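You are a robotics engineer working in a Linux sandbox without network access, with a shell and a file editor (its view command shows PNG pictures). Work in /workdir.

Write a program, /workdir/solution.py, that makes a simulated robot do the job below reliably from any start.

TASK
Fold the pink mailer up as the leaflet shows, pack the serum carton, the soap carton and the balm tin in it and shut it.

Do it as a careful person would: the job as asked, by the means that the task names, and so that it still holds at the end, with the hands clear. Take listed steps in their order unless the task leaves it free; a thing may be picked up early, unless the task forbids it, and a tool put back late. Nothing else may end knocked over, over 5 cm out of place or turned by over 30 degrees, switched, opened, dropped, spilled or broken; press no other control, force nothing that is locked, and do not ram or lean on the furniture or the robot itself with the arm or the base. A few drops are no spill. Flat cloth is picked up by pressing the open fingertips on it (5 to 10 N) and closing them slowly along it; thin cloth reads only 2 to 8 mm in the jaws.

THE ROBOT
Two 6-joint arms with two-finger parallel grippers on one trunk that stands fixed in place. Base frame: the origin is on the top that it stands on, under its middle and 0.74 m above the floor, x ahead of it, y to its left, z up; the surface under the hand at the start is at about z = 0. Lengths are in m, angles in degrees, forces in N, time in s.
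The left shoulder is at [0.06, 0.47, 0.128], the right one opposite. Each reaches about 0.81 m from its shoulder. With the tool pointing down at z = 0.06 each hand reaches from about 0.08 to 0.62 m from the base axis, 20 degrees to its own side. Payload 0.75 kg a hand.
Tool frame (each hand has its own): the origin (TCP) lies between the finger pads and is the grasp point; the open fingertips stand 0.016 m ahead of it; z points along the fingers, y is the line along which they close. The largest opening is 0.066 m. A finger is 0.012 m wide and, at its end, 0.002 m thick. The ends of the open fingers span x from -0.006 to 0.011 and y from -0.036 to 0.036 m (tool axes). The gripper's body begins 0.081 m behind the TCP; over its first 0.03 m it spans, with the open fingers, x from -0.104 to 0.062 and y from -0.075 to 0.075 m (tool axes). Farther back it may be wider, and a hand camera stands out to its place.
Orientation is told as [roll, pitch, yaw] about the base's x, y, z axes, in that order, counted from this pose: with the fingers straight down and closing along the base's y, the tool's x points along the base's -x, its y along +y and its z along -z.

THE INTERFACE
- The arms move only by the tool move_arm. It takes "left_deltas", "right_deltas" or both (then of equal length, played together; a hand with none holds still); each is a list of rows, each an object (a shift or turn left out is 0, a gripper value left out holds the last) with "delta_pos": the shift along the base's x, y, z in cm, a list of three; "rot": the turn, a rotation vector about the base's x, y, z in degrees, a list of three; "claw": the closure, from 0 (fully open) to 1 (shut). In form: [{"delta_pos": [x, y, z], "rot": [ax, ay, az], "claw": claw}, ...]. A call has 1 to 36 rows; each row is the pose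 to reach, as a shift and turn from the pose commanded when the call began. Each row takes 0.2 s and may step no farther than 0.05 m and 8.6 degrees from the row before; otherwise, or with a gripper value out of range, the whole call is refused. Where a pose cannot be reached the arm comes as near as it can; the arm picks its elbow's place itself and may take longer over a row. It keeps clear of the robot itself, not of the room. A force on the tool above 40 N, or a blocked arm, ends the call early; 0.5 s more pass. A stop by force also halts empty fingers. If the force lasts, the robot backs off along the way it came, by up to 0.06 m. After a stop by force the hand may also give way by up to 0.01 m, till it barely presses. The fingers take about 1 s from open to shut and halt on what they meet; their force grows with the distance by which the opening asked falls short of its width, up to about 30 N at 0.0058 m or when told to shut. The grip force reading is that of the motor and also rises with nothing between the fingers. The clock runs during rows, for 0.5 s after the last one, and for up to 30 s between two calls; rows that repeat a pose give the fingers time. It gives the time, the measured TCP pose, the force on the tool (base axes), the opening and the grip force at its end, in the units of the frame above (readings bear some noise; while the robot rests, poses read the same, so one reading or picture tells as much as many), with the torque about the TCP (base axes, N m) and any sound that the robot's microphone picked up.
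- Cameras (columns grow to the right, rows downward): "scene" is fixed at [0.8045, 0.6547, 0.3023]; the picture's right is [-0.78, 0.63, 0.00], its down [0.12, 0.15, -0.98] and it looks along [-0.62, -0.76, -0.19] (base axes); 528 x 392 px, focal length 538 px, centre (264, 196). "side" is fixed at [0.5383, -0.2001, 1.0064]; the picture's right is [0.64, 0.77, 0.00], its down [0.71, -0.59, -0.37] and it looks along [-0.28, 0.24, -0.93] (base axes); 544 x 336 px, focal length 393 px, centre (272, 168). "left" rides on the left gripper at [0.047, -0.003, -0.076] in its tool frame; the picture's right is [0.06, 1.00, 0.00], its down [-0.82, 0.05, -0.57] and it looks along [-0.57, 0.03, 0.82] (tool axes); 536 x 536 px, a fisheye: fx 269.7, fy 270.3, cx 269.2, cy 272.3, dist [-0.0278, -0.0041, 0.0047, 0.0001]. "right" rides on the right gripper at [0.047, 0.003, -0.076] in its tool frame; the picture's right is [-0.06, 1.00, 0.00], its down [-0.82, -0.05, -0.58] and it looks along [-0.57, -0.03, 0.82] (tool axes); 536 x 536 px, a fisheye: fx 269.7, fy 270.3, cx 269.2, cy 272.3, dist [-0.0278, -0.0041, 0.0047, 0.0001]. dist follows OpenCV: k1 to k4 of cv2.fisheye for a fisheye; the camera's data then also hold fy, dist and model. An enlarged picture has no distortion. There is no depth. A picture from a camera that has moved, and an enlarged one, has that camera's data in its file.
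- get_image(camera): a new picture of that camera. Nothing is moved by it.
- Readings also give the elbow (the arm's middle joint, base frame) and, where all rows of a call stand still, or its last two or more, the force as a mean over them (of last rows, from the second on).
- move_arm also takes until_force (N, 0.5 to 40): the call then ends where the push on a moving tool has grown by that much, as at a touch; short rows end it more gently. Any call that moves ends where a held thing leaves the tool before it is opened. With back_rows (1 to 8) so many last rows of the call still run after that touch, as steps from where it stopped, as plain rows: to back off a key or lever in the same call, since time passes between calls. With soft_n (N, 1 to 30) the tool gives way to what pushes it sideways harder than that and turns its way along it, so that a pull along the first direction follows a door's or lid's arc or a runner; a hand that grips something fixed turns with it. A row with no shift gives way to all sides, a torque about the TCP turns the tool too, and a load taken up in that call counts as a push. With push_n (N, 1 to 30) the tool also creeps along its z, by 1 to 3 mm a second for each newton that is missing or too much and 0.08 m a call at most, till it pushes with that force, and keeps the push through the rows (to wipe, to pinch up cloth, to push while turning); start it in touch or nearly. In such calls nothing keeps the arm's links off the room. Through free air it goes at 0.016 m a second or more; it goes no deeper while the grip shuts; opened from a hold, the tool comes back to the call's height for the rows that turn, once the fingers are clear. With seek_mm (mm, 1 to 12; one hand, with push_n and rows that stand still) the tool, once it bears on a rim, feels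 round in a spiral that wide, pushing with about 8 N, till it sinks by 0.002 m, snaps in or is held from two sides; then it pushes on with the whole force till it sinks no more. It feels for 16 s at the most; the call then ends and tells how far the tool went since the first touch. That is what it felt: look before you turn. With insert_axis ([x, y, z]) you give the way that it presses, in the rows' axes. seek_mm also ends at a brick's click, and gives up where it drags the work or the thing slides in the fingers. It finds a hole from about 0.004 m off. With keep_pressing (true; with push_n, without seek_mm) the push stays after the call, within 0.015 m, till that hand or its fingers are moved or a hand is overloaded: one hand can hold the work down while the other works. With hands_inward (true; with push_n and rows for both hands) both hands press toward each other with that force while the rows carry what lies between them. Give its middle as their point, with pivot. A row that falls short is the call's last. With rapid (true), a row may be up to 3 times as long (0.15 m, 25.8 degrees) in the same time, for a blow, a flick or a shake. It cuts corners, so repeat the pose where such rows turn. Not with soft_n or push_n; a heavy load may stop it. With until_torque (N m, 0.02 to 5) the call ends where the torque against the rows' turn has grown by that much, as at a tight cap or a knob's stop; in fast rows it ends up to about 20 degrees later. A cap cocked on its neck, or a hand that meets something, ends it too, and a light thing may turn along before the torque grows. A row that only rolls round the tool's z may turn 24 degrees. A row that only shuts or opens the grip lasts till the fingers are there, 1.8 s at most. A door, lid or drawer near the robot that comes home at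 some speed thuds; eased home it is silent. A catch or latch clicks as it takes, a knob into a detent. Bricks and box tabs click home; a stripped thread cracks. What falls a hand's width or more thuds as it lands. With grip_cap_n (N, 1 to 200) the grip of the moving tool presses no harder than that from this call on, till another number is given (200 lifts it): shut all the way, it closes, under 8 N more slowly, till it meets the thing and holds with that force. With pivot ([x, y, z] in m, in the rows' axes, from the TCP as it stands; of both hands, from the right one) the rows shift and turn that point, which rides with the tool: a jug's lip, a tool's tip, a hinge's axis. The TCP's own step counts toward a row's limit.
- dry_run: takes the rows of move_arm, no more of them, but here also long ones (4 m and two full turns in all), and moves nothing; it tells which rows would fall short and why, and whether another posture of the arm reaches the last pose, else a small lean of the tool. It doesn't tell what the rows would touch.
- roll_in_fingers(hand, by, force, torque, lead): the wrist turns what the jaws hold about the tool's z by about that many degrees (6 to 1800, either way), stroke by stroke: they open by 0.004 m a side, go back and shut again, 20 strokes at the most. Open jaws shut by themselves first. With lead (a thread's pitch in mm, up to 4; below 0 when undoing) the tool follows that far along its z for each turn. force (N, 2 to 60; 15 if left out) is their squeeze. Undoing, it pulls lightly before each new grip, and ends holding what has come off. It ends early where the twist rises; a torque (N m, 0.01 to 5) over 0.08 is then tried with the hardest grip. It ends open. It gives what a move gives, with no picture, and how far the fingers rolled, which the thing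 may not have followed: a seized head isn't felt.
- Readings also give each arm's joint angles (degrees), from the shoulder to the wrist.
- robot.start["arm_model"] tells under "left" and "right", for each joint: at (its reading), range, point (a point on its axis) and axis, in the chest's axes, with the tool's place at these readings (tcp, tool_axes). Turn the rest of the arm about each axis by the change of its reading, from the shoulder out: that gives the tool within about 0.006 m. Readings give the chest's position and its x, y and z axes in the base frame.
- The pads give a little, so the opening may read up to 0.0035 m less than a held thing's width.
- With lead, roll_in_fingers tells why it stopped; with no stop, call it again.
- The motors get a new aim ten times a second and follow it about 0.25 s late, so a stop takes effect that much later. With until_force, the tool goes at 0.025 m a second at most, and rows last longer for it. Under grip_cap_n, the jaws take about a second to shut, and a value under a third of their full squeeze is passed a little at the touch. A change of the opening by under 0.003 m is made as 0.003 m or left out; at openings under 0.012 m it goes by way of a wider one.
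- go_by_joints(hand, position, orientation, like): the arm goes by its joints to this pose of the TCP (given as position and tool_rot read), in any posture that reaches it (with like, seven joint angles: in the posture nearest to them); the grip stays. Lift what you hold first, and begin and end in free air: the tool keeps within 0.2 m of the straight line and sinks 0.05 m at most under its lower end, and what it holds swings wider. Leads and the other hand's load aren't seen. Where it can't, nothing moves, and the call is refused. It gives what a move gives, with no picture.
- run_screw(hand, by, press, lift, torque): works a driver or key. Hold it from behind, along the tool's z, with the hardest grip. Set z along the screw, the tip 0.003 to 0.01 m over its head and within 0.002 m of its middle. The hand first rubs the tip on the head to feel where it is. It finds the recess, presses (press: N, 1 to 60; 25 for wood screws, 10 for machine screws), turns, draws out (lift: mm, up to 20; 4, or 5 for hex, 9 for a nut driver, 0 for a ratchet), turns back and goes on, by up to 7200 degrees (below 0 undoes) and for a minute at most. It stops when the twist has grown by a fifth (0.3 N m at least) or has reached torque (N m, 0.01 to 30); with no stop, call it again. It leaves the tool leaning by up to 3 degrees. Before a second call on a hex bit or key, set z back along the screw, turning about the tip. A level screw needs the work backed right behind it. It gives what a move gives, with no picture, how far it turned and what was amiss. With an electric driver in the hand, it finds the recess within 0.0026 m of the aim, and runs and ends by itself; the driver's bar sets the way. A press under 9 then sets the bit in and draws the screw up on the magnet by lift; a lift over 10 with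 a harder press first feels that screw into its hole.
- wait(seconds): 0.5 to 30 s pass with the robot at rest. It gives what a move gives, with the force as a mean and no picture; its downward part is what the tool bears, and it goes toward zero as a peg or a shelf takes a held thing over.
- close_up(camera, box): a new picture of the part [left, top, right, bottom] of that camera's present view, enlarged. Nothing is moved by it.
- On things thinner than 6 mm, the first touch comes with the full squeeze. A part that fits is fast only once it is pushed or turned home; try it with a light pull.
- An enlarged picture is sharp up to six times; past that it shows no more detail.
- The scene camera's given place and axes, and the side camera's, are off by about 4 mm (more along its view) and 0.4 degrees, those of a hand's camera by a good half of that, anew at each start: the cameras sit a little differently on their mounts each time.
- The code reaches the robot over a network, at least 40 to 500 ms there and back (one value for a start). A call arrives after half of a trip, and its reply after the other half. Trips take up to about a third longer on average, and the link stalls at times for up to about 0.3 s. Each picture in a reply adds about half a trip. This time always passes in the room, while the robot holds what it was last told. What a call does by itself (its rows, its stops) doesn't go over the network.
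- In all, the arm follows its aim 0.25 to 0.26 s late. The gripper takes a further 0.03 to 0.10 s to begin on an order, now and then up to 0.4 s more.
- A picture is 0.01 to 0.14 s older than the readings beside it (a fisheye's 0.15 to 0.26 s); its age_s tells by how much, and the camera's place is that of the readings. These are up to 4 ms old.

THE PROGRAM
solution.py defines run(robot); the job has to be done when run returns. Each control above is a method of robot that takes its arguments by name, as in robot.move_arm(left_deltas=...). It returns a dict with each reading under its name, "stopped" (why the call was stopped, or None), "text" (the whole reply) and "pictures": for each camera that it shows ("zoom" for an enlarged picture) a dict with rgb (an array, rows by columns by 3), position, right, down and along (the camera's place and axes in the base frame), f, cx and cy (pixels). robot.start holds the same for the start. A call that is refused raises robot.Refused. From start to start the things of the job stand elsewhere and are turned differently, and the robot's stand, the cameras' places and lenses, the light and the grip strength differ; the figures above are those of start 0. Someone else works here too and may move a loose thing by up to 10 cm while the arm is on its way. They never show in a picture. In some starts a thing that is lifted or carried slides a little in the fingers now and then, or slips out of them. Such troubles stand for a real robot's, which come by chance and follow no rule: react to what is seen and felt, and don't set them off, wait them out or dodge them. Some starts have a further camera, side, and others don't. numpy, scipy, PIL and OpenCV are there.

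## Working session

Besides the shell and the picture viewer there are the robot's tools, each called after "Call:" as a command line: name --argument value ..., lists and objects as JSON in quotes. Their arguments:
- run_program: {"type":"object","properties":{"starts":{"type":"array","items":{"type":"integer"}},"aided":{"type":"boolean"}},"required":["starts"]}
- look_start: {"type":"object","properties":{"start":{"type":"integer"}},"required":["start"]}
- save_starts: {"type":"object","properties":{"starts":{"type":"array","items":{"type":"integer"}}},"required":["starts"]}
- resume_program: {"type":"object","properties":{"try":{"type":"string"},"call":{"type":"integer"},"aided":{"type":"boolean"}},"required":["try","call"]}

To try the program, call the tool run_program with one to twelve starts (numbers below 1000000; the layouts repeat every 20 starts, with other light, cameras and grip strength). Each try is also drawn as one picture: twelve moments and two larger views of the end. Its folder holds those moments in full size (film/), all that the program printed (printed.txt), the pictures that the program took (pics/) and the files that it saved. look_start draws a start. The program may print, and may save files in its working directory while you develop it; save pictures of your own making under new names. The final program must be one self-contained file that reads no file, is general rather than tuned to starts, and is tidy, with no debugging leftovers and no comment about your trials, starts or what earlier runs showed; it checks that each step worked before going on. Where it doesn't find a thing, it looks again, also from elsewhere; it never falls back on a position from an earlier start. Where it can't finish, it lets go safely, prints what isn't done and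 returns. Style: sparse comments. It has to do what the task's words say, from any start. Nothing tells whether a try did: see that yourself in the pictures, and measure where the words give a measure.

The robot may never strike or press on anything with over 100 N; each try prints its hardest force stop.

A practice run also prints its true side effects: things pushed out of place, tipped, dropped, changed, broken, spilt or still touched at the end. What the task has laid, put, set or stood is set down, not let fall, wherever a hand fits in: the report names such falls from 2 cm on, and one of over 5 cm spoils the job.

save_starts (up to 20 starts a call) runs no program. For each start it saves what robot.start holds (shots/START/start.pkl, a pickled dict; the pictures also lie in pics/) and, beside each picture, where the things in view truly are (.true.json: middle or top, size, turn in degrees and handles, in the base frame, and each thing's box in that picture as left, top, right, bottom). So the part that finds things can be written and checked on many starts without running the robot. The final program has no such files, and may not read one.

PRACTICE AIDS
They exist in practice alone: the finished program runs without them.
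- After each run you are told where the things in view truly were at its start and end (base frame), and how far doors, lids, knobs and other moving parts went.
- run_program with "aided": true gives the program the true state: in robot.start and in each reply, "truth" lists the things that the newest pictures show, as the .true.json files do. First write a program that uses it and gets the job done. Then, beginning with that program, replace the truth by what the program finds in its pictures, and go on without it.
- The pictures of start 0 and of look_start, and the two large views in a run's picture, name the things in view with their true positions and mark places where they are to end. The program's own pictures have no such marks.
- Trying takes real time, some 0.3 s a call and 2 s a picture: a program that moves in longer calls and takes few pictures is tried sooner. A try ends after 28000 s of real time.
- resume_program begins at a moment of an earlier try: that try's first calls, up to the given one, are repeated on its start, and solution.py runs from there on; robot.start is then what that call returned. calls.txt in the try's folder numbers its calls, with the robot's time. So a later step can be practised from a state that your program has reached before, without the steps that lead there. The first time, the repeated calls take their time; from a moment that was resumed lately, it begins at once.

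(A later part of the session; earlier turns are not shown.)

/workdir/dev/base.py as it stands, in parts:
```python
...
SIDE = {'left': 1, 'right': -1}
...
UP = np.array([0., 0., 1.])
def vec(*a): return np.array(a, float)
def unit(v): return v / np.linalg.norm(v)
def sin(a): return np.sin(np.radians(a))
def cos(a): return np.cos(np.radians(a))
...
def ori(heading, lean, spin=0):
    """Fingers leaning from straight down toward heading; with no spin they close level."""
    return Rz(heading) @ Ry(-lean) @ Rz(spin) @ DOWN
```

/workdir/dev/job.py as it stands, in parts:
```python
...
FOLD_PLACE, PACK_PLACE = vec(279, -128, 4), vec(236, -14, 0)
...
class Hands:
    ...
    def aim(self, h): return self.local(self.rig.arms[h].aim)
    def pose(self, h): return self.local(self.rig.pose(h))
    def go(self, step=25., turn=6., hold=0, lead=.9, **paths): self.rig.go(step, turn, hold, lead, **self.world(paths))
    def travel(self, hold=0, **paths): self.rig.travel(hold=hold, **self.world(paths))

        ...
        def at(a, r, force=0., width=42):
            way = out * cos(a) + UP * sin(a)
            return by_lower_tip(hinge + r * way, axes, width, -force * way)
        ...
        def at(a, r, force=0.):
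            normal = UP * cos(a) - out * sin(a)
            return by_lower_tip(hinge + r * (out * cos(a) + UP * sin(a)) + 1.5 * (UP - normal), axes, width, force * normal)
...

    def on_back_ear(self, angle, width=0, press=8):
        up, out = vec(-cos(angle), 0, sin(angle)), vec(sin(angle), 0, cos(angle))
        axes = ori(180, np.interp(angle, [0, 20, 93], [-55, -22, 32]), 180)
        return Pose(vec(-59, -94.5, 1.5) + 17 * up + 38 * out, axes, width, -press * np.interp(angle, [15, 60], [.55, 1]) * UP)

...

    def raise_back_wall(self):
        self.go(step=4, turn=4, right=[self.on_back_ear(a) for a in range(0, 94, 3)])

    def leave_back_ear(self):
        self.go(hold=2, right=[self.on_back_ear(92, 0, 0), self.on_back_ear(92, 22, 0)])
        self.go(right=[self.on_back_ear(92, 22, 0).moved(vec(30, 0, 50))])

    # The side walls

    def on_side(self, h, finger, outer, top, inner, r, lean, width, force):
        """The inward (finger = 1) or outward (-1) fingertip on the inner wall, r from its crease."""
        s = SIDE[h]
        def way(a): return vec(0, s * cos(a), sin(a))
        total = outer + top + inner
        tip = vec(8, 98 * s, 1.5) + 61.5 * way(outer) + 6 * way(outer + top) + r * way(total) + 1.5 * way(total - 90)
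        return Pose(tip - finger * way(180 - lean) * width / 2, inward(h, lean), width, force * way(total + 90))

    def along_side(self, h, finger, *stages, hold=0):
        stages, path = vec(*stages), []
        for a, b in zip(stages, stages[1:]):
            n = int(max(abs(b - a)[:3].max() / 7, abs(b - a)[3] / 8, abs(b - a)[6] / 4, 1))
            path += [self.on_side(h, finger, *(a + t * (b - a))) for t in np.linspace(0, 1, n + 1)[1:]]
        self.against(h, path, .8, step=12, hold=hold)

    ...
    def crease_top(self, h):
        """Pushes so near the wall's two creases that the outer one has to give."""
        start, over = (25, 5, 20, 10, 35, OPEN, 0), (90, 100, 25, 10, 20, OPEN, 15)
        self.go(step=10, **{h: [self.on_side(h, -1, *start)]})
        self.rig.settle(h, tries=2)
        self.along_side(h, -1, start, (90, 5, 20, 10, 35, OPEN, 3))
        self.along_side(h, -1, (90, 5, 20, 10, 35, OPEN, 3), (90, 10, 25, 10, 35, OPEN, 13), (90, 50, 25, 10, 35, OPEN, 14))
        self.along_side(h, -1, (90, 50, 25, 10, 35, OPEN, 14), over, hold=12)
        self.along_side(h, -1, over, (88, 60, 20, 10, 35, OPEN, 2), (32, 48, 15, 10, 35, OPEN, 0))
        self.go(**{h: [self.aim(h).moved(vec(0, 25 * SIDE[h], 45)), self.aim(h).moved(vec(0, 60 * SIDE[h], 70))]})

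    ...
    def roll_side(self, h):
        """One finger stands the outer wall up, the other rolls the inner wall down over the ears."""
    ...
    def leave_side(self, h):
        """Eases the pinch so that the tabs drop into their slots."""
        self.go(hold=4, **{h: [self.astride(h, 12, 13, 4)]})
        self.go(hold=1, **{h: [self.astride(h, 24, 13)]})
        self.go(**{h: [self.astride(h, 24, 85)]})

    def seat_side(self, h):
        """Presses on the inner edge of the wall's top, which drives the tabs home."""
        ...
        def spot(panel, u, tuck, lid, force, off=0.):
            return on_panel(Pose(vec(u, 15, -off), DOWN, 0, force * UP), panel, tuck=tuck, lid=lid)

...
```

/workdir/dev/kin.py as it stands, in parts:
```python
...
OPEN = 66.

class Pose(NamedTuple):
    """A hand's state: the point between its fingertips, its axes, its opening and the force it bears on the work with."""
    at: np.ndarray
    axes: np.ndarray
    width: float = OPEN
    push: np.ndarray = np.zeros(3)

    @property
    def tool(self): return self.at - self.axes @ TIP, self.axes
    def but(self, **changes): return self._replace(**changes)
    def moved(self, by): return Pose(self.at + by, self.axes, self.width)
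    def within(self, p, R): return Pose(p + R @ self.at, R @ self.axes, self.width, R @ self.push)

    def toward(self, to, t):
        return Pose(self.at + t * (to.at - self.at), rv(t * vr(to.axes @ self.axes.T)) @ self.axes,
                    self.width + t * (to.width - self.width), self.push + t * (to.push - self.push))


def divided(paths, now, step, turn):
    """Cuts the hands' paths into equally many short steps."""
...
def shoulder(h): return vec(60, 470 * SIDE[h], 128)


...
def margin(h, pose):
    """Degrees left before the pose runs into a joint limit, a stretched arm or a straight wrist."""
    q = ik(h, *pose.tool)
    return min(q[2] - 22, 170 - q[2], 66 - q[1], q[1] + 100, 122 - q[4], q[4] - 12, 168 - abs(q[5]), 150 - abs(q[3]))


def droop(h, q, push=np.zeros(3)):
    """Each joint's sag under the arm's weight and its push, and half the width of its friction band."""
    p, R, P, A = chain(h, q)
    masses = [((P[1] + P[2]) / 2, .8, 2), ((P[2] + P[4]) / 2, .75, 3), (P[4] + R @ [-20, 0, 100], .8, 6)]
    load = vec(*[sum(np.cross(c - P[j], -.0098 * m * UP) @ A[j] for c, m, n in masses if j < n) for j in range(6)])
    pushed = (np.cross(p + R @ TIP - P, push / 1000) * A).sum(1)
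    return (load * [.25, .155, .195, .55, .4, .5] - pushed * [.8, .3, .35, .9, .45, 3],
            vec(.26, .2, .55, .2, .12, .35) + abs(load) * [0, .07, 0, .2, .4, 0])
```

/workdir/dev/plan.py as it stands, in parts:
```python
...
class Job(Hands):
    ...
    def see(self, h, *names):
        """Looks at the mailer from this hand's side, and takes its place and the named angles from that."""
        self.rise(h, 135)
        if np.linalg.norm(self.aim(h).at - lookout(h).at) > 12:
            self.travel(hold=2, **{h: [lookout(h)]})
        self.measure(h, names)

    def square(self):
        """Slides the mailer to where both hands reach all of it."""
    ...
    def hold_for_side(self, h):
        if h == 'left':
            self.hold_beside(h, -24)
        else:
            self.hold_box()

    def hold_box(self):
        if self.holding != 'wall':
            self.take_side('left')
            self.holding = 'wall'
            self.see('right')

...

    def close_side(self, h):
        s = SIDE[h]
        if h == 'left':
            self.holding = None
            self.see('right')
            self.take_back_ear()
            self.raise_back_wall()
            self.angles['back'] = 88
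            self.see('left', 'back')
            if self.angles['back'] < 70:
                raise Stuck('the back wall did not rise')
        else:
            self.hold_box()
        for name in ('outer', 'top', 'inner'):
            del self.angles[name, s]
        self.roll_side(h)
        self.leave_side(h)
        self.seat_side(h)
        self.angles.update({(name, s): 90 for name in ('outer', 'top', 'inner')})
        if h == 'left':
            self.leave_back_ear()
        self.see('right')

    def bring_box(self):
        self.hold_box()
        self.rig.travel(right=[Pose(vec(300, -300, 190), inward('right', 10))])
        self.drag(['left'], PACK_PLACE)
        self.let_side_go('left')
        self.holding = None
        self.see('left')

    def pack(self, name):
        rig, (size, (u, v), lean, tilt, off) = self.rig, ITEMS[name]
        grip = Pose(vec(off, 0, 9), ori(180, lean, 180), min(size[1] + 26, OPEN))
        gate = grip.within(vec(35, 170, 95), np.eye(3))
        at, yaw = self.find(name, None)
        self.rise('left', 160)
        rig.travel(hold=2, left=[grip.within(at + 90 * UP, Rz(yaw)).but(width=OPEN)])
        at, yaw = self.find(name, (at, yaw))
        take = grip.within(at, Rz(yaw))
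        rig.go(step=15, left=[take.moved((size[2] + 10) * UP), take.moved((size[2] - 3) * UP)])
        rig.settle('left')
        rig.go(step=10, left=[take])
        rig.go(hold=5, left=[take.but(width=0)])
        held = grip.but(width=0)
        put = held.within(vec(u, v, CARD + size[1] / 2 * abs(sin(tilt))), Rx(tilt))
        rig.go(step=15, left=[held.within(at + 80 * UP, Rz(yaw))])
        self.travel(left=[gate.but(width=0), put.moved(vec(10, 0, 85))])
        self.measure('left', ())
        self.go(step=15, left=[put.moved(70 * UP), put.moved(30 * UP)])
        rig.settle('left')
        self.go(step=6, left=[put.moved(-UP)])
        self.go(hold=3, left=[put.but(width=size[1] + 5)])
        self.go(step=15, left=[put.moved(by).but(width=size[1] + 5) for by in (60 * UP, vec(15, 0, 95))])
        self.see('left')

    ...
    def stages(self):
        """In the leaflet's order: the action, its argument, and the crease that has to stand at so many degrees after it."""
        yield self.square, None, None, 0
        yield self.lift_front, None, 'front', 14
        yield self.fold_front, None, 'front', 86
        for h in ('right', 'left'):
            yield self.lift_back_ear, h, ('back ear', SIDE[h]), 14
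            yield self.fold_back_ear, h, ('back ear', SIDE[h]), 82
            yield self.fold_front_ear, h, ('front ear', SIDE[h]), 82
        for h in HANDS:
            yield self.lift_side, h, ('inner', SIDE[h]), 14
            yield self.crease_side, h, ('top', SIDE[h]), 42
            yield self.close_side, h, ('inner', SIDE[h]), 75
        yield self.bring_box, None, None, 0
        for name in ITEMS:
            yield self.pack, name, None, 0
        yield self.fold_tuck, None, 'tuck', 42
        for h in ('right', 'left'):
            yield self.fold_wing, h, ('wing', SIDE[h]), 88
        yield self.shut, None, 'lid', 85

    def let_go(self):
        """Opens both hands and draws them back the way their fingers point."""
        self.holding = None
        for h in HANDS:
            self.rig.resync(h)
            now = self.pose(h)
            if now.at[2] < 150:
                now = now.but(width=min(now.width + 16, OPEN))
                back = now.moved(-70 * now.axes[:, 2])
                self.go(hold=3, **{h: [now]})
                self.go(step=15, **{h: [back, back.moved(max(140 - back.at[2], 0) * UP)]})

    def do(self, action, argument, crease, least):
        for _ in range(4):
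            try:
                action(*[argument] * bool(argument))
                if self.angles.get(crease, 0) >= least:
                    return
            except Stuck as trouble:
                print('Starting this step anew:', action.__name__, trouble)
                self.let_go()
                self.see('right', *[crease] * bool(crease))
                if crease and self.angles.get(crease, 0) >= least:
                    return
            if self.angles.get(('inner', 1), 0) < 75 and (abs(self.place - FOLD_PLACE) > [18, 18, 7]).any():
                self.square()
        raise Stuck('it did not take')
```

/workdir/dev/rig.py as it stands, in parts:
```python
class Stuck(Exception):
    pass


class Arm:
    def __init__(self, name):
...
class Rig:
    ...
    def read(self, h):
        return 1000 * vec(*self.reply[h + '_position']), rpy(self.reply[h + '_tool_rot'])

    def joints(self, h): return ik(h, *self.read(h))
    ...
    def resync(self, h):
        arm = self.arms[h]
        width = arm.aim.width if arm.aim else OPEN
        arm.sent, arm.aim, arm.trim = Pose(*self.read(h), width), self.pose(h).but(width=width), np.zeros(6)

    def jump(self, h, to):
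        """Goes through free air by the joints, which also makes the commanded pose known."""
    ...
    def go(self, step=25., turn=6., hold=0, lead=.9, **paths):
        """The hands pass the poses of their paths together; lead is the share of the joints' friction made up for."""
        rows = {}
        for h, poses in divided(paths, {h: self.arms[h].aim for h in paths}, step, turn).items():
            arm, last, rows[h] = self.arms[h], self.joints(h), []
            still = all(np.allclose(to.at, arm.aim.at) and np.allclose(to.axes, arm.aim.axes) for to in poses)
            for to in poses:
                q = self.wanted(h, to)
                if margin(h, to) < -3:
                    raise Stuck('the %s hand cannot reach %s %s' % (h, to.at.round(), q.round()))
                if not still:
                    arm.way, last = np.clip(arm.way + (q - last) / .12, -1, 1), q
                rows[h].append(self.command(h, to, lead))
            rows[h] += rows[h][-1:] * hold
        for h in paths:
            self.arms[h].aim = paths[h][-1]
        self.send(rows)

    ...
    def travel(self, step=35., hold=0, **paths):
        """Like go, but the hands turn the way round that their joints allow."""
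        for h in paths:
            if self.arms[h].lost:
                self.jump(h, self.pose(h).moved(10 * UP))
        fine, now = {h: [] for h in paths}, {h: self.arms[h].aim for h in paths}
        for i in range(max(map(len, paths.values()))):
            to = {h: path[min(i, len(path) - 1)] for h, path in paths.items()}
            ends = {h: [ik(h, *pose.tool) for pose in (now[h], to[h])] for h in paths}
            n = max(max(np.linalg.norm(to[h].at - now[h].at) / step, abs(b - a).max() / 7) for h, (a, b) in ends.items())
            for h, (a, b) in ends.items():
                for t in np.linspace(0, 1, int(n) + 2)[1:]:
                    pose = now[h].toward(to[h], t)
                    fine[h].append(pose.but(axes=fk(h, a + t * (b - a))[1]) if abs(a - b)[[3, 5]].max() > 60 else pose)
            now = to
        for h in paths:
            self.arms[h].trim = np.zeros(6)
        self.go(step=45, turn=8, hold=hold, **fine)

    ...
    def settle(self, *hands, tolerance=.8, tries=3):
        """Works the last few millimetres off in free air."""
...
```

```bash
cd /workdir; ./tr "'062_start3',255,345" | grep -v "settle\|rise:\|land:59[01]\|see:\|raise_side:" | sed -e 's/close_side\///;s/crease_side\///' | cut -c1-200 | head -32;  ./tr "'062_start8',288,441" | grep -v "settle\|rise:\|land:59[01]\|see:\|raise_side:" | sed -e 's/close_side\///;s/crease_side\///' | cut -c1-215 | head -62
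```

```text
257 raise_side/along_side:586 |L [7 57 115] d[-0.8 -0.6 -0.5] F[-1 4 1] P[0 -2 -1] w40.1 |R [-23 -38 3] d[-0.5 -0.9 -0.4] F[0 0 30] P[0 2 -24] w0.0 in+=50 to+=9 ou+=78
258 raise_side/along_side:586 |L [8 158 80] d[0.1 -1.6 -0.9] F[0 -3 0] P[0 0 0] w66.0 |R [-23 -38 3] d[-0.5 -1. -0.4] F[1 2 29] P[0 0 -24] w0.0 in+=28 to+=1 ou+=36
259 crease_top:713 |L [9 139 57] d[1.3 -0.2 1.2] F[-1 3 0] P[0 0 0] w66.0
262 crease_top/along_side:586 |L [6 68 95] d[-2. 0.7 -2.1] F[0 5 0] P[0 -3 -1] w66.0 |R [-23 -38 3] d[-0.4 -0.9 -0.4] F[1 -2 28] P[0 2 -24] w0.0 ou+=89
263 crease_top/along_side:586 |L [6 55 83] d[-1.8 -2.2 -6.5] F[1 3 15] P[0 -4 -14] w64.3 |R [-23 -38 3] d[-0.5 -0.9 -0.4] F[1 -2 28] P[0 3 -24] w0.0 in+=47 to+=62 frea+=109 ou+=92
264 crease_top/along_side:586 |L [7 55 68] d[-1.5 2.9 -1.1] F[-3 -2 18] P[0 9 -12] w63.8 |R [-23 -38 3] d[-0.4 -1. -0.5] F[-1 6 35] P[0 -7 -24] w0.0 to+=99 in+=37 ou+=89 frea+=89 front=86
265 crease_top/along_side:586 |L [6 125 67] d[-1.7 -0.2 -1.7] F[2 -3 0] P[0 0 0] w66.0 |R [-23 -38 3] d[-0.4 -0.9 -0.4] F[0 0 30] P[0 0 -24] w0.0 in+=30 to+=52 ou+=44 frea+=88
266 crease_top:719 |L [6 184 137] d[-1.6 -0.7 -2.4] F[1 -2 -1] P[0 0 0] w66.0
269    see [ 273.1 -131.4    4.9] 
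274    see [ 272.6 -132.3    4.9] 
276 take_back_ear:673 |R [-76 -94 89] d[0.1 1. -0.1] F[0 1 0] P[0 0 0] w23.5
277 take_back_ear:674 |R [-76 -95 39] d[-0.3 -0.1 -0.7] F[-1 1 1] P[0 0 0] w23.5
278 take_back_ear:676 |R [-76 -95 38] d[-0. -0. -1.1] F[1 1 3] P[0 0 0] w2.0 baea-=90
279 raise_back_wall:679 |R [-34 -91 28] d[-14.1 3.7 11.4] F[-11 -3 24] P[0 0 -8] w2.2 M[41.4 8.3 0.8]
280 raise_back_wall:679 |R [-30 -90 24] d[-9.6 4.7 7.2] F[-10 -3 24] P[0 0 -8] w2.0 M[45. 9.6 0.6]
282    see [ 317.7 -122.4    5.3] 
284 let_go:1068 |R [-63 -98 16] d[13.4 -3.2 -7.9] F[-2 -1 1] P[0 0 0] w18.0
285 let_go:1069 |R [-25 -99 130] d[13.1 -4.2 -9.8] F[0 0 -1] P[0 0 0] w18.0
288    see [ 317.8 -122.4    5.4] 
294 square/pin/land:593 |R [-5 -39 4] d[4.9 0.1 0.8] F[-3 -5 17] P[0 0 -3] w0.0
295 square/pin:602 |R [-1 -38 4] d[4.2 0.7 -0. ] F[-9 -5 21] P[0 0 -6] w0.0 M[2.6 2.9 0.3] to+=50
296 square/drag:611 |R [-22 -45 4] d[22.5 -3.8 0.3] F[6 2 12] P[-2 0 -6] w0.0 M[-14.6 -4.1 -0.8]
297 square/drag:613 |R [17 -43 4] d[21.7 -3.9 0.1] F[5 0 8] P[0 0 0] w0.0 M[23.9 1.5 -0.6]
301    see [ 300.3 -127.9    4.6] 
307 square/pin/land:593 |R [-5 -39 4] d[5.3 -0.2 1.1] F[-4 -4 19] P[0 0 -3] w0.0
308 square/pin:602 |R [-1 -38 4] d[4.1 0.7 -0.2] F[-9 -3 21] P[0 0 -6] w0.0 M[1.5 2.8 -0.2]
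309 square/drag:611 |R [-5 -40 4] d[20.8 -2.7 0. ] F[5 1 12] P[-2 0 -6] w0.0
310 square/drag:613 |R [16 -42 4] d[20.7 -2.9 0.1] F[4 1 8] P[0 0 0] w0.0 M[19.3 1.3 -0.4]
314    see [ 296.3 -127.8    4. ] 
320 square/pin/land:593 |R [-5 -39 4] d[5.3 0. 1.1] F[-2 -5 18] P[0 0 -3] w0.0
321 square/pin:602 |R [0 -38 4] d[4.6 1.3 -0.1] F[-6 -2 13] P[0 0 -6] w0.0 M[3. 4.1 -0. ]
322 square/drag:611 |R [-2 -39 4] d[19.8 -1.1 -0.1] F[6 4 11] P[-2 0 -6] w0.0
288 seat_side:753 |L [14 91 63] d[-0.3 -0.2 -1.9] F[2 -6 24] P[0 0 -20] w0.0 to+=93 baea-=89 in+=87 CLICK2
289 seat_side:754 |L [13 93 92] d[-0.6 1.8 1.8] F[-2 3 -1] P[0 0 0] w0.0
290 leave_back_ear:682 |R [-19 -97 17] d[1.7 -2.3 -0.4] F[1 2 0] P[0 0 0] w21.8
291 leave_back_ear:683 |R [11 -97 68] d[1.9 -2.3 1. ] F[0 1 -2] P[0 0 0] w21.8
295    see [ 275.1 -129.8    3.1] 
297 lift_side/hold_for_side/hold_box/take_side:757 |L [10 96 84] d[2.2 0.9 -1.4] F[1 -1 0] P[0 0 0] w24.5
298 lift_side/hold_for_side/hold_box/take_side:758 |L [8 96 32] d[-0.1 0.6 1.7] F[0 -1 0] P[0 0 0] w24.5
302 lift_side/hold_for_side/hold_box/take_side:760 |L [8 94 29] d[0.1 -0.8 -0.5] F[1 -4 0] P[0 0 0] w8.4
303 lift_side/hold_for_side/hold_box/take_side:761 |L [8 94 29] d[-0. -0.7 -0.7] F[2 -5 8] P[0 0 -6] w8.4
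305    see [ 275.8 -131.     3.7] 
310 lift_side/lift/land:593 |R [0 -201 4] d[0. 0.2 1.5] F[-3 -1 15] P[0 0 -3] w54.1
311 lift_side/lift:623 |R [0 -200 5] d[0.2 1.7 0.6] F[0 1 1] P[0 0 0] w54.1
312 lift_side/lift:624 |R [0 -203 4] d[0. -1.3 -0.1] F[0 -2 1] P[0 0 0] w42.5
313 lift_side/lift:586 |L [8 97 29] d[0.1 0.9 -0.7] F[0 7 4] P[0 -6 -6] w8.4 |R [0 -202 3] d[0.2 -0.3 -1. ] F[-1 -9 4] P[0 9 -1] w43.3
314 lift_side/lift:586 |L [8 97 29] d[0.1 1.2 -0.9] F[0 3 11] P[0 -2 -6] w8.4 |R [-2 -172 54] d[-2.3 -10.3 -4.6] F[-6 -10 11] P[0 3 -8] w43.4 in-=55 to-=5
315 lift_side/lift:586 |L [9 98 29] d[0.4 1.6 -0.7] F[0 -1 4] P[0 0 -6] w8.4 |R [-1 -172 73] d[-1. 1.4 0. ] F[0 0 0] P[0 0 0] w42.1 M[-0.6 2.6 -0.2] in-=24 to-=1
319    see [ 275.5 -128.3    3.4] 
323 raise_side/along_side:586 |L [8 95 29] d[0.4 1.9 -0.7] F[-1 2 3] P[0 -2 -6] w8.4 |R [7 -58 115] d[-0.8 -0.1 -0.2] F[-2 -1 1] P[0 2 -1] w40.5 in-=39 to-=8 ou-=85
324 raise_side/along_side:586 |L [8 96 29] d[0.4 2.1 -0.8] F[-2 1 2] P[0 0 -6] w8.4 |R [9 -160 82] d[1.4 -0.1 1.5] F[0 0 0] P[0 0 0] w66.0 in-=25 to-=2 ou-=40
325 crease_top:713 |R [9 -141 56] d[1.1 -1.4 0.2] F[0 0 0] P[0 0 0] w66.0
328 crease_top/along_side:586 |L [8 95 29] d[0.4 2. -0.8] F[-1 2 3] P[0 -2 -6] w8.4 |R [7 -67 96] d[-0.7 0.9 -1.4] F[-1 -3 0] P[0 3 -1] w66.0 in-=28 to-=6 ou-=90
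329 crease_top/along_side:586 |L [8 95 29] d[0.4 1.8 -0.8] F[1 1 9] P[0 -3 -6] w8.4 |R [6 -56 84] d[-1.6 0.9 -5.5] F[4 -1 8] P[0 4 -14] w65.5 in-=42 to-=65 frea-=91 baea-=91
330 crease_top/along_side:586 |L [9 95 29] d[0.5 2. -0.9] F[1 -8 7] P[0 7 -6] w8.4 |R [5 -54 66] d[-3.4 -1.9 -2.5] F[-3 5 17] P[0 -9 -12] w64.2 to-=99 in-=45 ou-=89 frea-=89 baea-=89
331 crease_top/along_side:586 |L [9 96 29] d[0.5 2.1 -0.8] F[-2 3 2] P[0 0 -6] w8.4 |R [6 -122 70] d[-1.7 2.7 1.3] F[-1 0 1] P[0 0 0] w66.0 in-=25 to-=55 ou-=38
332 crease_top:719 |R [8 -183 138] d[-0. 2.2 -0.9] F[0 0 -1] P[0 0 0] w66.0
335    see [ 276.1 -128.     3.7] 
337 roll_side:733 |R [6 -175 52] d[-1.6 -1.6 0.6] F[0 0 1] P[0 0 0] w49.6
338 roll_side:734 |R [9 -118 52] d[1.1 0.2 0.9] F[-1 -1 1] P[0 1 1] w49.6 to-=69 in-=28 ou-=61
339 roll_side:735 |R [10 -83 69] d[1.7 -0.6 0.7] F[-1 -4 1] P[0 3 0] w49.8 to-=56 in-=26 ou-=90
340 roll_side:736 |R [10 -76 57] d[1.9 -0.2 1.1] F[-3 -4 2] P[0 2 0] w58.2
341 roll_side/along_side:586 |L [9 96 29] d[0.7 2.5 -1. ] F[-2 -1 5] P[0 2 -6] w8.4 |R [8 -84 33] d[-0. -2.6 -2.4] F[0 0 1] P[0 -3 -3] w38.4 in-=55 to-=86 ou-=88
342 roll_side:738 |R [8 -82 13] d[-0.5 -1.4 -1.7] F[0 1 3] P[0 0 -3] w38.1 in-=53 to-=98
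343 roll_side:739 |R [7 -94 11] d[-1.5 0.9 -1.7] F[2 3 3] P[0 0 -5] w8.3 ou-=90 in-=110 to-=70
344 leave_side:743 |R [6 -95 11] d[-2.4 -0.1 -2.4] F[1 2 0] P[0 0 -4] w12.4 in-=101 to-=78
345 leave_side:744 |R [7 -97 10] d[-1.5 -2.4 -2.8] F[0 0 0] P[0 0 0] w24.4
346 leave_side:745 |R [9 -97 82] d[1.1 -1.8 -2.6] F[0 0 -2] P[0 0 0] w24.4
347 seat_side:750 |R [15 -91 90] d[0.6 0.2 -0.2] F[-2 -2 0] P[0 0 0] w0.0
348 seat_side:751 |R [14 -91 71] d[0. 0.4 -0.6] F[0 0 1] P[0 0 0] w0.0 in-=100
349 seat_side:753 |R [14 -91 63] d[-0.2 0.3 -1.8] F[5 2 27] P[0 0 -20] w0.0 to-=91 in-=88 CLICK2
350 seat_side:754 |R [13 -93 88] d[-0.7 -2. -1.6] F[0 0 -1] P[0 0 0] w0.0
354    see [ 277.1 -127.     3.7] 
356 bring_box:978 |R [13 -173 188] d[1.1 0.8 -2.1] F[0 0 -1] P[0 0 0] w66.0
357 bring_box/drag:611 |L [-19 208 29] d[1.5 1.3 -1. ] F[2 -5 9] P[0 4 -6] w8.4 M[-41. 111.4 -3.6]
358 bring_box/drag:613 |L [8 94 29] d[1.4 1.5 -0.9] F[0 -1 1] P[0 0 0] w8.4
359 bring_box/let_side_go:764 |L [8 94 29] d[1.4 1.4 -0.9] F[0 -1 -1] P[0 0 0] w24.4
364    see [236.1 -15.6   0.1] 
367 pack:990 |L [111 251 108] d[0.9 -1.1 -0.1] F[0 1 -1] P[0 0 0] w66.0
369    see [236.2 -15.8   0.2] 
371 pack:993 |L [110 253 37] d[0.7 0.6 0.4] F[0 0 0] P[0 0 0] w66.0
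375 pack:995 |L [107 253 18] d[-2.5 1.3 0.3] F[0 0 2] P[0 0 0] w66.0
376 pack:996 |L [107 254 17] d[-2.3 1.4 -0.7] F[0 0 5] P[0 0 0] w46.9
377 pack:999 |L [109 252 98] d[-0.8 -0.3 -0.5] F[0 0 -1] P[0 0 0] w46.9
378 pack:1000 |L [34 -5 98] d[1.7 0.1 1. ] F[-2 3 -1] P[0 0 0] w46.9
380    see [236.2 -15.8   0.2] 
382 pack:1002 |L [22 -5 42] d[0. -0.4 0.4] F[0 0 1] P[0 0 0] w46.9
383 pack:1004 |L [22 -5 13] d[0.4 -0.3 1.9] F[0 2 8] P[0 0 0] w46.9
384 pack:1005 |L [22 -5 11] d[0.4 0.2 -1.4] F[0 0 0] P[0 0 0] w52.9
385 pack:1006 |L [37 -5 108] d[-0. -0.3 0.8] F[-1 4 -1] P[0 0 0] w52.9
389    see [236.1 -15.6   0.1] 
392 pack:990 |L [36 259 108] d[-0.2 -0.6 -0.2] F[2 -1 -1] P[0 0 0] w63.5
394    see [236.2 -15.8   0.2] 
396 pack:993 |L [36 261 36] d[0.5 1.7 -0.7] F[0 0 1] P[0 0 0] w63.5
```

```bash
cd /workdir/dev; python3 - <<'E'
p=open('plan.py').read(); j=open('job.py').read(); r=open('rig.py').read(); k=open('kin.py').read()
a=j.index("    def on_back_ear(self"); b=j.index("    # The side walls")
j=j[:a]+'''    def on_back_ear(self, angle, spot, width=0, press=0):
        up, out = vec(-cos(angle), 0, sin(angle)), vec(sin(angle), 0, cos(angle))
        axes = ori(180, np.interp(angle, [0, 20, 70, 93], [-64, -38, 6, 33]), 180)
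        return Pose(vec(-59, -94.5, 1.5) + spot[0] * up + spot[1] * out, axes, width, -press * UP)

    def take_back_ear(self, angle, spot):
        grip = self.on_back_ear(angle, spot, 24)
        if np.linalg.norm(self.aim('right').at - grip.at) > 45:
            self.travel(right=[grip.moved(80 * UP), grip.moved(45 * UP)])
        self.go(step=12, right=[grip])
        self.rig.settle('right')
        self.go(hold=4, right=[grip.but(width=0)])

    def crease_back_wall(self, spot=(7, 44)):
        """Swings the wall up by its ear, gripped so near the hinge that pressing down holds the mailer in place."""
        self.take_back_ear(0, spot)
        self.go(step=4, turn=4, right=[self.on_back_ear(a, spot, 0, 12) for a in range(0, 71, 5)], hold=3)
        self.go(step=5, turn=5, right=[self.on_back_ear(a, spot, 0, (a - 35) / 4) for a in range(70, 34, -5)])
        self.go(hold=2, right=[self.on_back_ear(35, spot, 24)])

    def raise_back_wall(self, angle, spot=(31, 31)):
        self.take_back_ear(angle, spot)
        self.go(step=4, turn=4, right=[self.on_back_ear(a, spot, 0, 10) for a in np.linspace(angle, 93, 15)])

    def leave_back_ear(self):
        self.go(hold=2, right=[self.aim('right').but(push=0 * UP), self.aim('right').but(width=22, push=0 * UP)])
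        self.go(right=[self.aim('right').moved(vec(30, 0, 50))])

'''+j[b:]
j=j.replace("""        start, over = (25, 5, 20, 10, 35, OPEN, 0), (90, 100, 25, 10, 20, OPEN, 15)
        self.go(step=10, **{h: [self.on_side(h, -1, *start)]})
        self.rig.settle(h, tries=2)
        self.along_side(h, -1, start, (90, 5, 20, 10, 35, OPEN, 3))
        self.along_side(h, -1, (90, 5, 20, 10, 35, OPEN, 3), (90, 10, 25, 10, 35, OPEN, 13), (90, 50, 25, 10, 35, OPEN, 14))
        self.along_side(h, -1, (90, 50, 25, 10, 35, OPEN, 14), over, hold=12)
        self.along_side(h, -1, over, (88, 60, 20, 10, 35, OPEN, 2), (32, 48, 15, 10, 35, OPEN, 0))
""","""        def at(outer, top, inner, force, lean=35): return outer, top, inner, 9, lean, OPEN, force
        self.go(step=10, **{h: [self.on_side(h, -1, *at(25, 5, 20, 0))]})
        self.rig.settle(h, tries=2)
        self.along_side(h, -1, at(25, 5, 20, 0), at(90, 5, 20, 3))
        self.along_side(h, -1, at(90, 5, 20, 3), at(90, 10, 25, 13), at(90, 50, 25, 14))
        self.along_side(h, -1, at(90, 50, 25, 14), at(90, 100, 25, 15, 20), hold=12)
        self.along_side(h, -1, at(90, 100, 25, 15, 20), at(88, 60, 20, 2), at(32, 48, 15, 0))
""")
a=p.index("    def close_side(self, h):"); b=p.index("    def bring_box(self):")
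p=p[:a]+'''    def fold_back(self):
        self.holding = None
        self.see('right')
        self.crease_back_wall()
        self.angles['back'] = 35
        self.see('left', 'back')

    def hold_back_wall(self):
        if self.holding != 'back ear':
            self.see('left', 'back')
            self.raise_back_wall(self.angles['back'])
            self.holding, self.angles['back'] = 'back ear', 88
            self.see('left', 'back')
            if self.angles['back'] < 80:
                raise Stuck('the back wall does not stand')

    def close_side(self, h):
        s, heard = SIDE[h], self.rig.heard
        self.hold_back_wall() if h == 'left' else self.hold_box()
        self.roll_side(h)
        self.leave_side(h)
        self.angles.update({(name, s): 90 for name in ('outer', 'top', 'inner')})
        self.see(h, ('outer', s))
        if self.angles['outer', s] < 78:
            self.angles.update({('top', s): 52, ('inner', s): 62})
            return
        for _ in range(3):
            self.seat_side(h)
            if self.rig.heard >= heard + 2:
                break
        if h == 'left':
            self.leave_back_ear()
            self.holding = None
        self.see('right', ('outer', s))

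'''+p[b:]
p=p.replace("""            yield self.close_side, h, ('inner', SIDE[h]), 75
""","""            if h == 'left':
                yield self.fold_back, None, 'back', 22
            yield self.close_side, h, ('outer', SIDE[h]), 78
""")
p=p.replace("""            self.rig.resync(h)
            now = self.pose(h)""","""            now = self.pose(h)""")
p=p.replace("if self.angles.get(('inner', 1), 0) < 75 and (abs","if self.angles.get(('outer', 1), 0) < 78 and not self.holding and (abs")
p=p.replace("""            if self.angles.get(('outer', 1), 0) < 78 and not self.holding and (abs(self.place - FOLD_PLACE) > [18, 18, 7]).any():
                self.square()""","""            if self.angles.get(('outer', 1), 0) < 78 and (abs(self.place - FOLD_PLACE) > [18, 18, 7]).any():
                self.let_go()
                self.square()""")
k=k.replace('''def droop(h, q,''','''def reachable(h, pose):
    """The pose itself or, high enough up, the nearest one within the arm's stretch."""
    for pull in range(0, 41 if pose.at[2] > 75 else 1, 4):
        near = pose.but(at=pose.at + pull * unit((shoulder(h) - pose.at) * [1, 1, 0]))
        if margin(h, near) > -3:
            return near
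    raise Stuck('the %s hand cannot reach %s' % (h, pose.at.round()))


def droop(h, q,''')
r=r.replace('''class Stuck(Exception):
    pass


''','')
k=k.replace('''class Pose(NamedTuple):''','''class Stuck(Exception):
    pass


class Pose(NamedTuple):''')
r=r.replace('''        rows = {}
        for h, poses in divided(paths, {h: self.arms[h].aim for h in paths}, step, turn).items():
            arm, last, rows[h] = self.arms[h], self.joints(h), []
''','''        rows, steps = {}, divided(paths, {h: self.arms[h].aim for h in paths}, step, turn)
        for h, poses in {h: [reachable(h, to) for to in poses] for h, poses in steps.items()}.items():
            arm, last, rows[h] = self.arms[h], self.joints(h), []
''')
r=r.replace('''                if margin(h, to) < -3:
                    raise Stuck('the %s hand cannot reach %s %s' % (h, to.at.round(), q.round()))
''','')
r=r.replace('''            rows[h] += rows[h][-1:] * hold
        for h in paths:
            self.arms[h].aim = paths[h][-1]
''','''            rows[h] += rows[h][-1:] * hold
            arm.aim = poses[-1]
''')
r=r.replace("self.jump(h, self.pose(h).moved(10 * UP))","self.jump(h, reachable(h, self.pose(h).moved(10 * UP)))")
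p=p.replace("put.moved(vec(10, 0, 85))","put.moved(vec(10, 10, 85))").replace("vec(15, 0, 95))","vec(15, 15, 95))")
open('plan.py','w').write(p); open('job.py','w').write(j); open('rig.py','w').write(r); open('kin.py','w').write(k)
E
cd ..; ./mk '' ; python3 dev/sim.py 2>&1 | grep "dry ok\|Stuck\|Error\|back_ear:\|_back_wall\|take_back\|leave_back\|hands clear\|body at" | cut -c1-170
```

```text
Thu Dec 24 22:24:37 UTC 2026
! 25 hold_beside/hold/rise left body at z 3
! 79 fold hands clear by 13 at row 20
! 80 fold hands clear by 15 at row 0
! 123 crease_back_wall/take_back_ear right 1 from baea- row 0 at [ 14.   3. -28.]
! 124 crease_back_wall right 0 from baea- row 2 at [ -4.  -1. -12.]
! 125 crease_back_wall right 3 from frea- row 0 at [-18.   3. -28.]
! 128 hold_back_wall/raise_back_wall/take_back_ear right 1 from baea- row 0 at [-2.  4. -4.]
! 129 hold_back_wall/raise_back_wall right 0 from baea- row 4 at [ 5. -0.  0.]
! 154 leave_back_ear right 0 from baea- row 0 at [ 2.  0. -4.]
dry ok 287 calls 636 s
```

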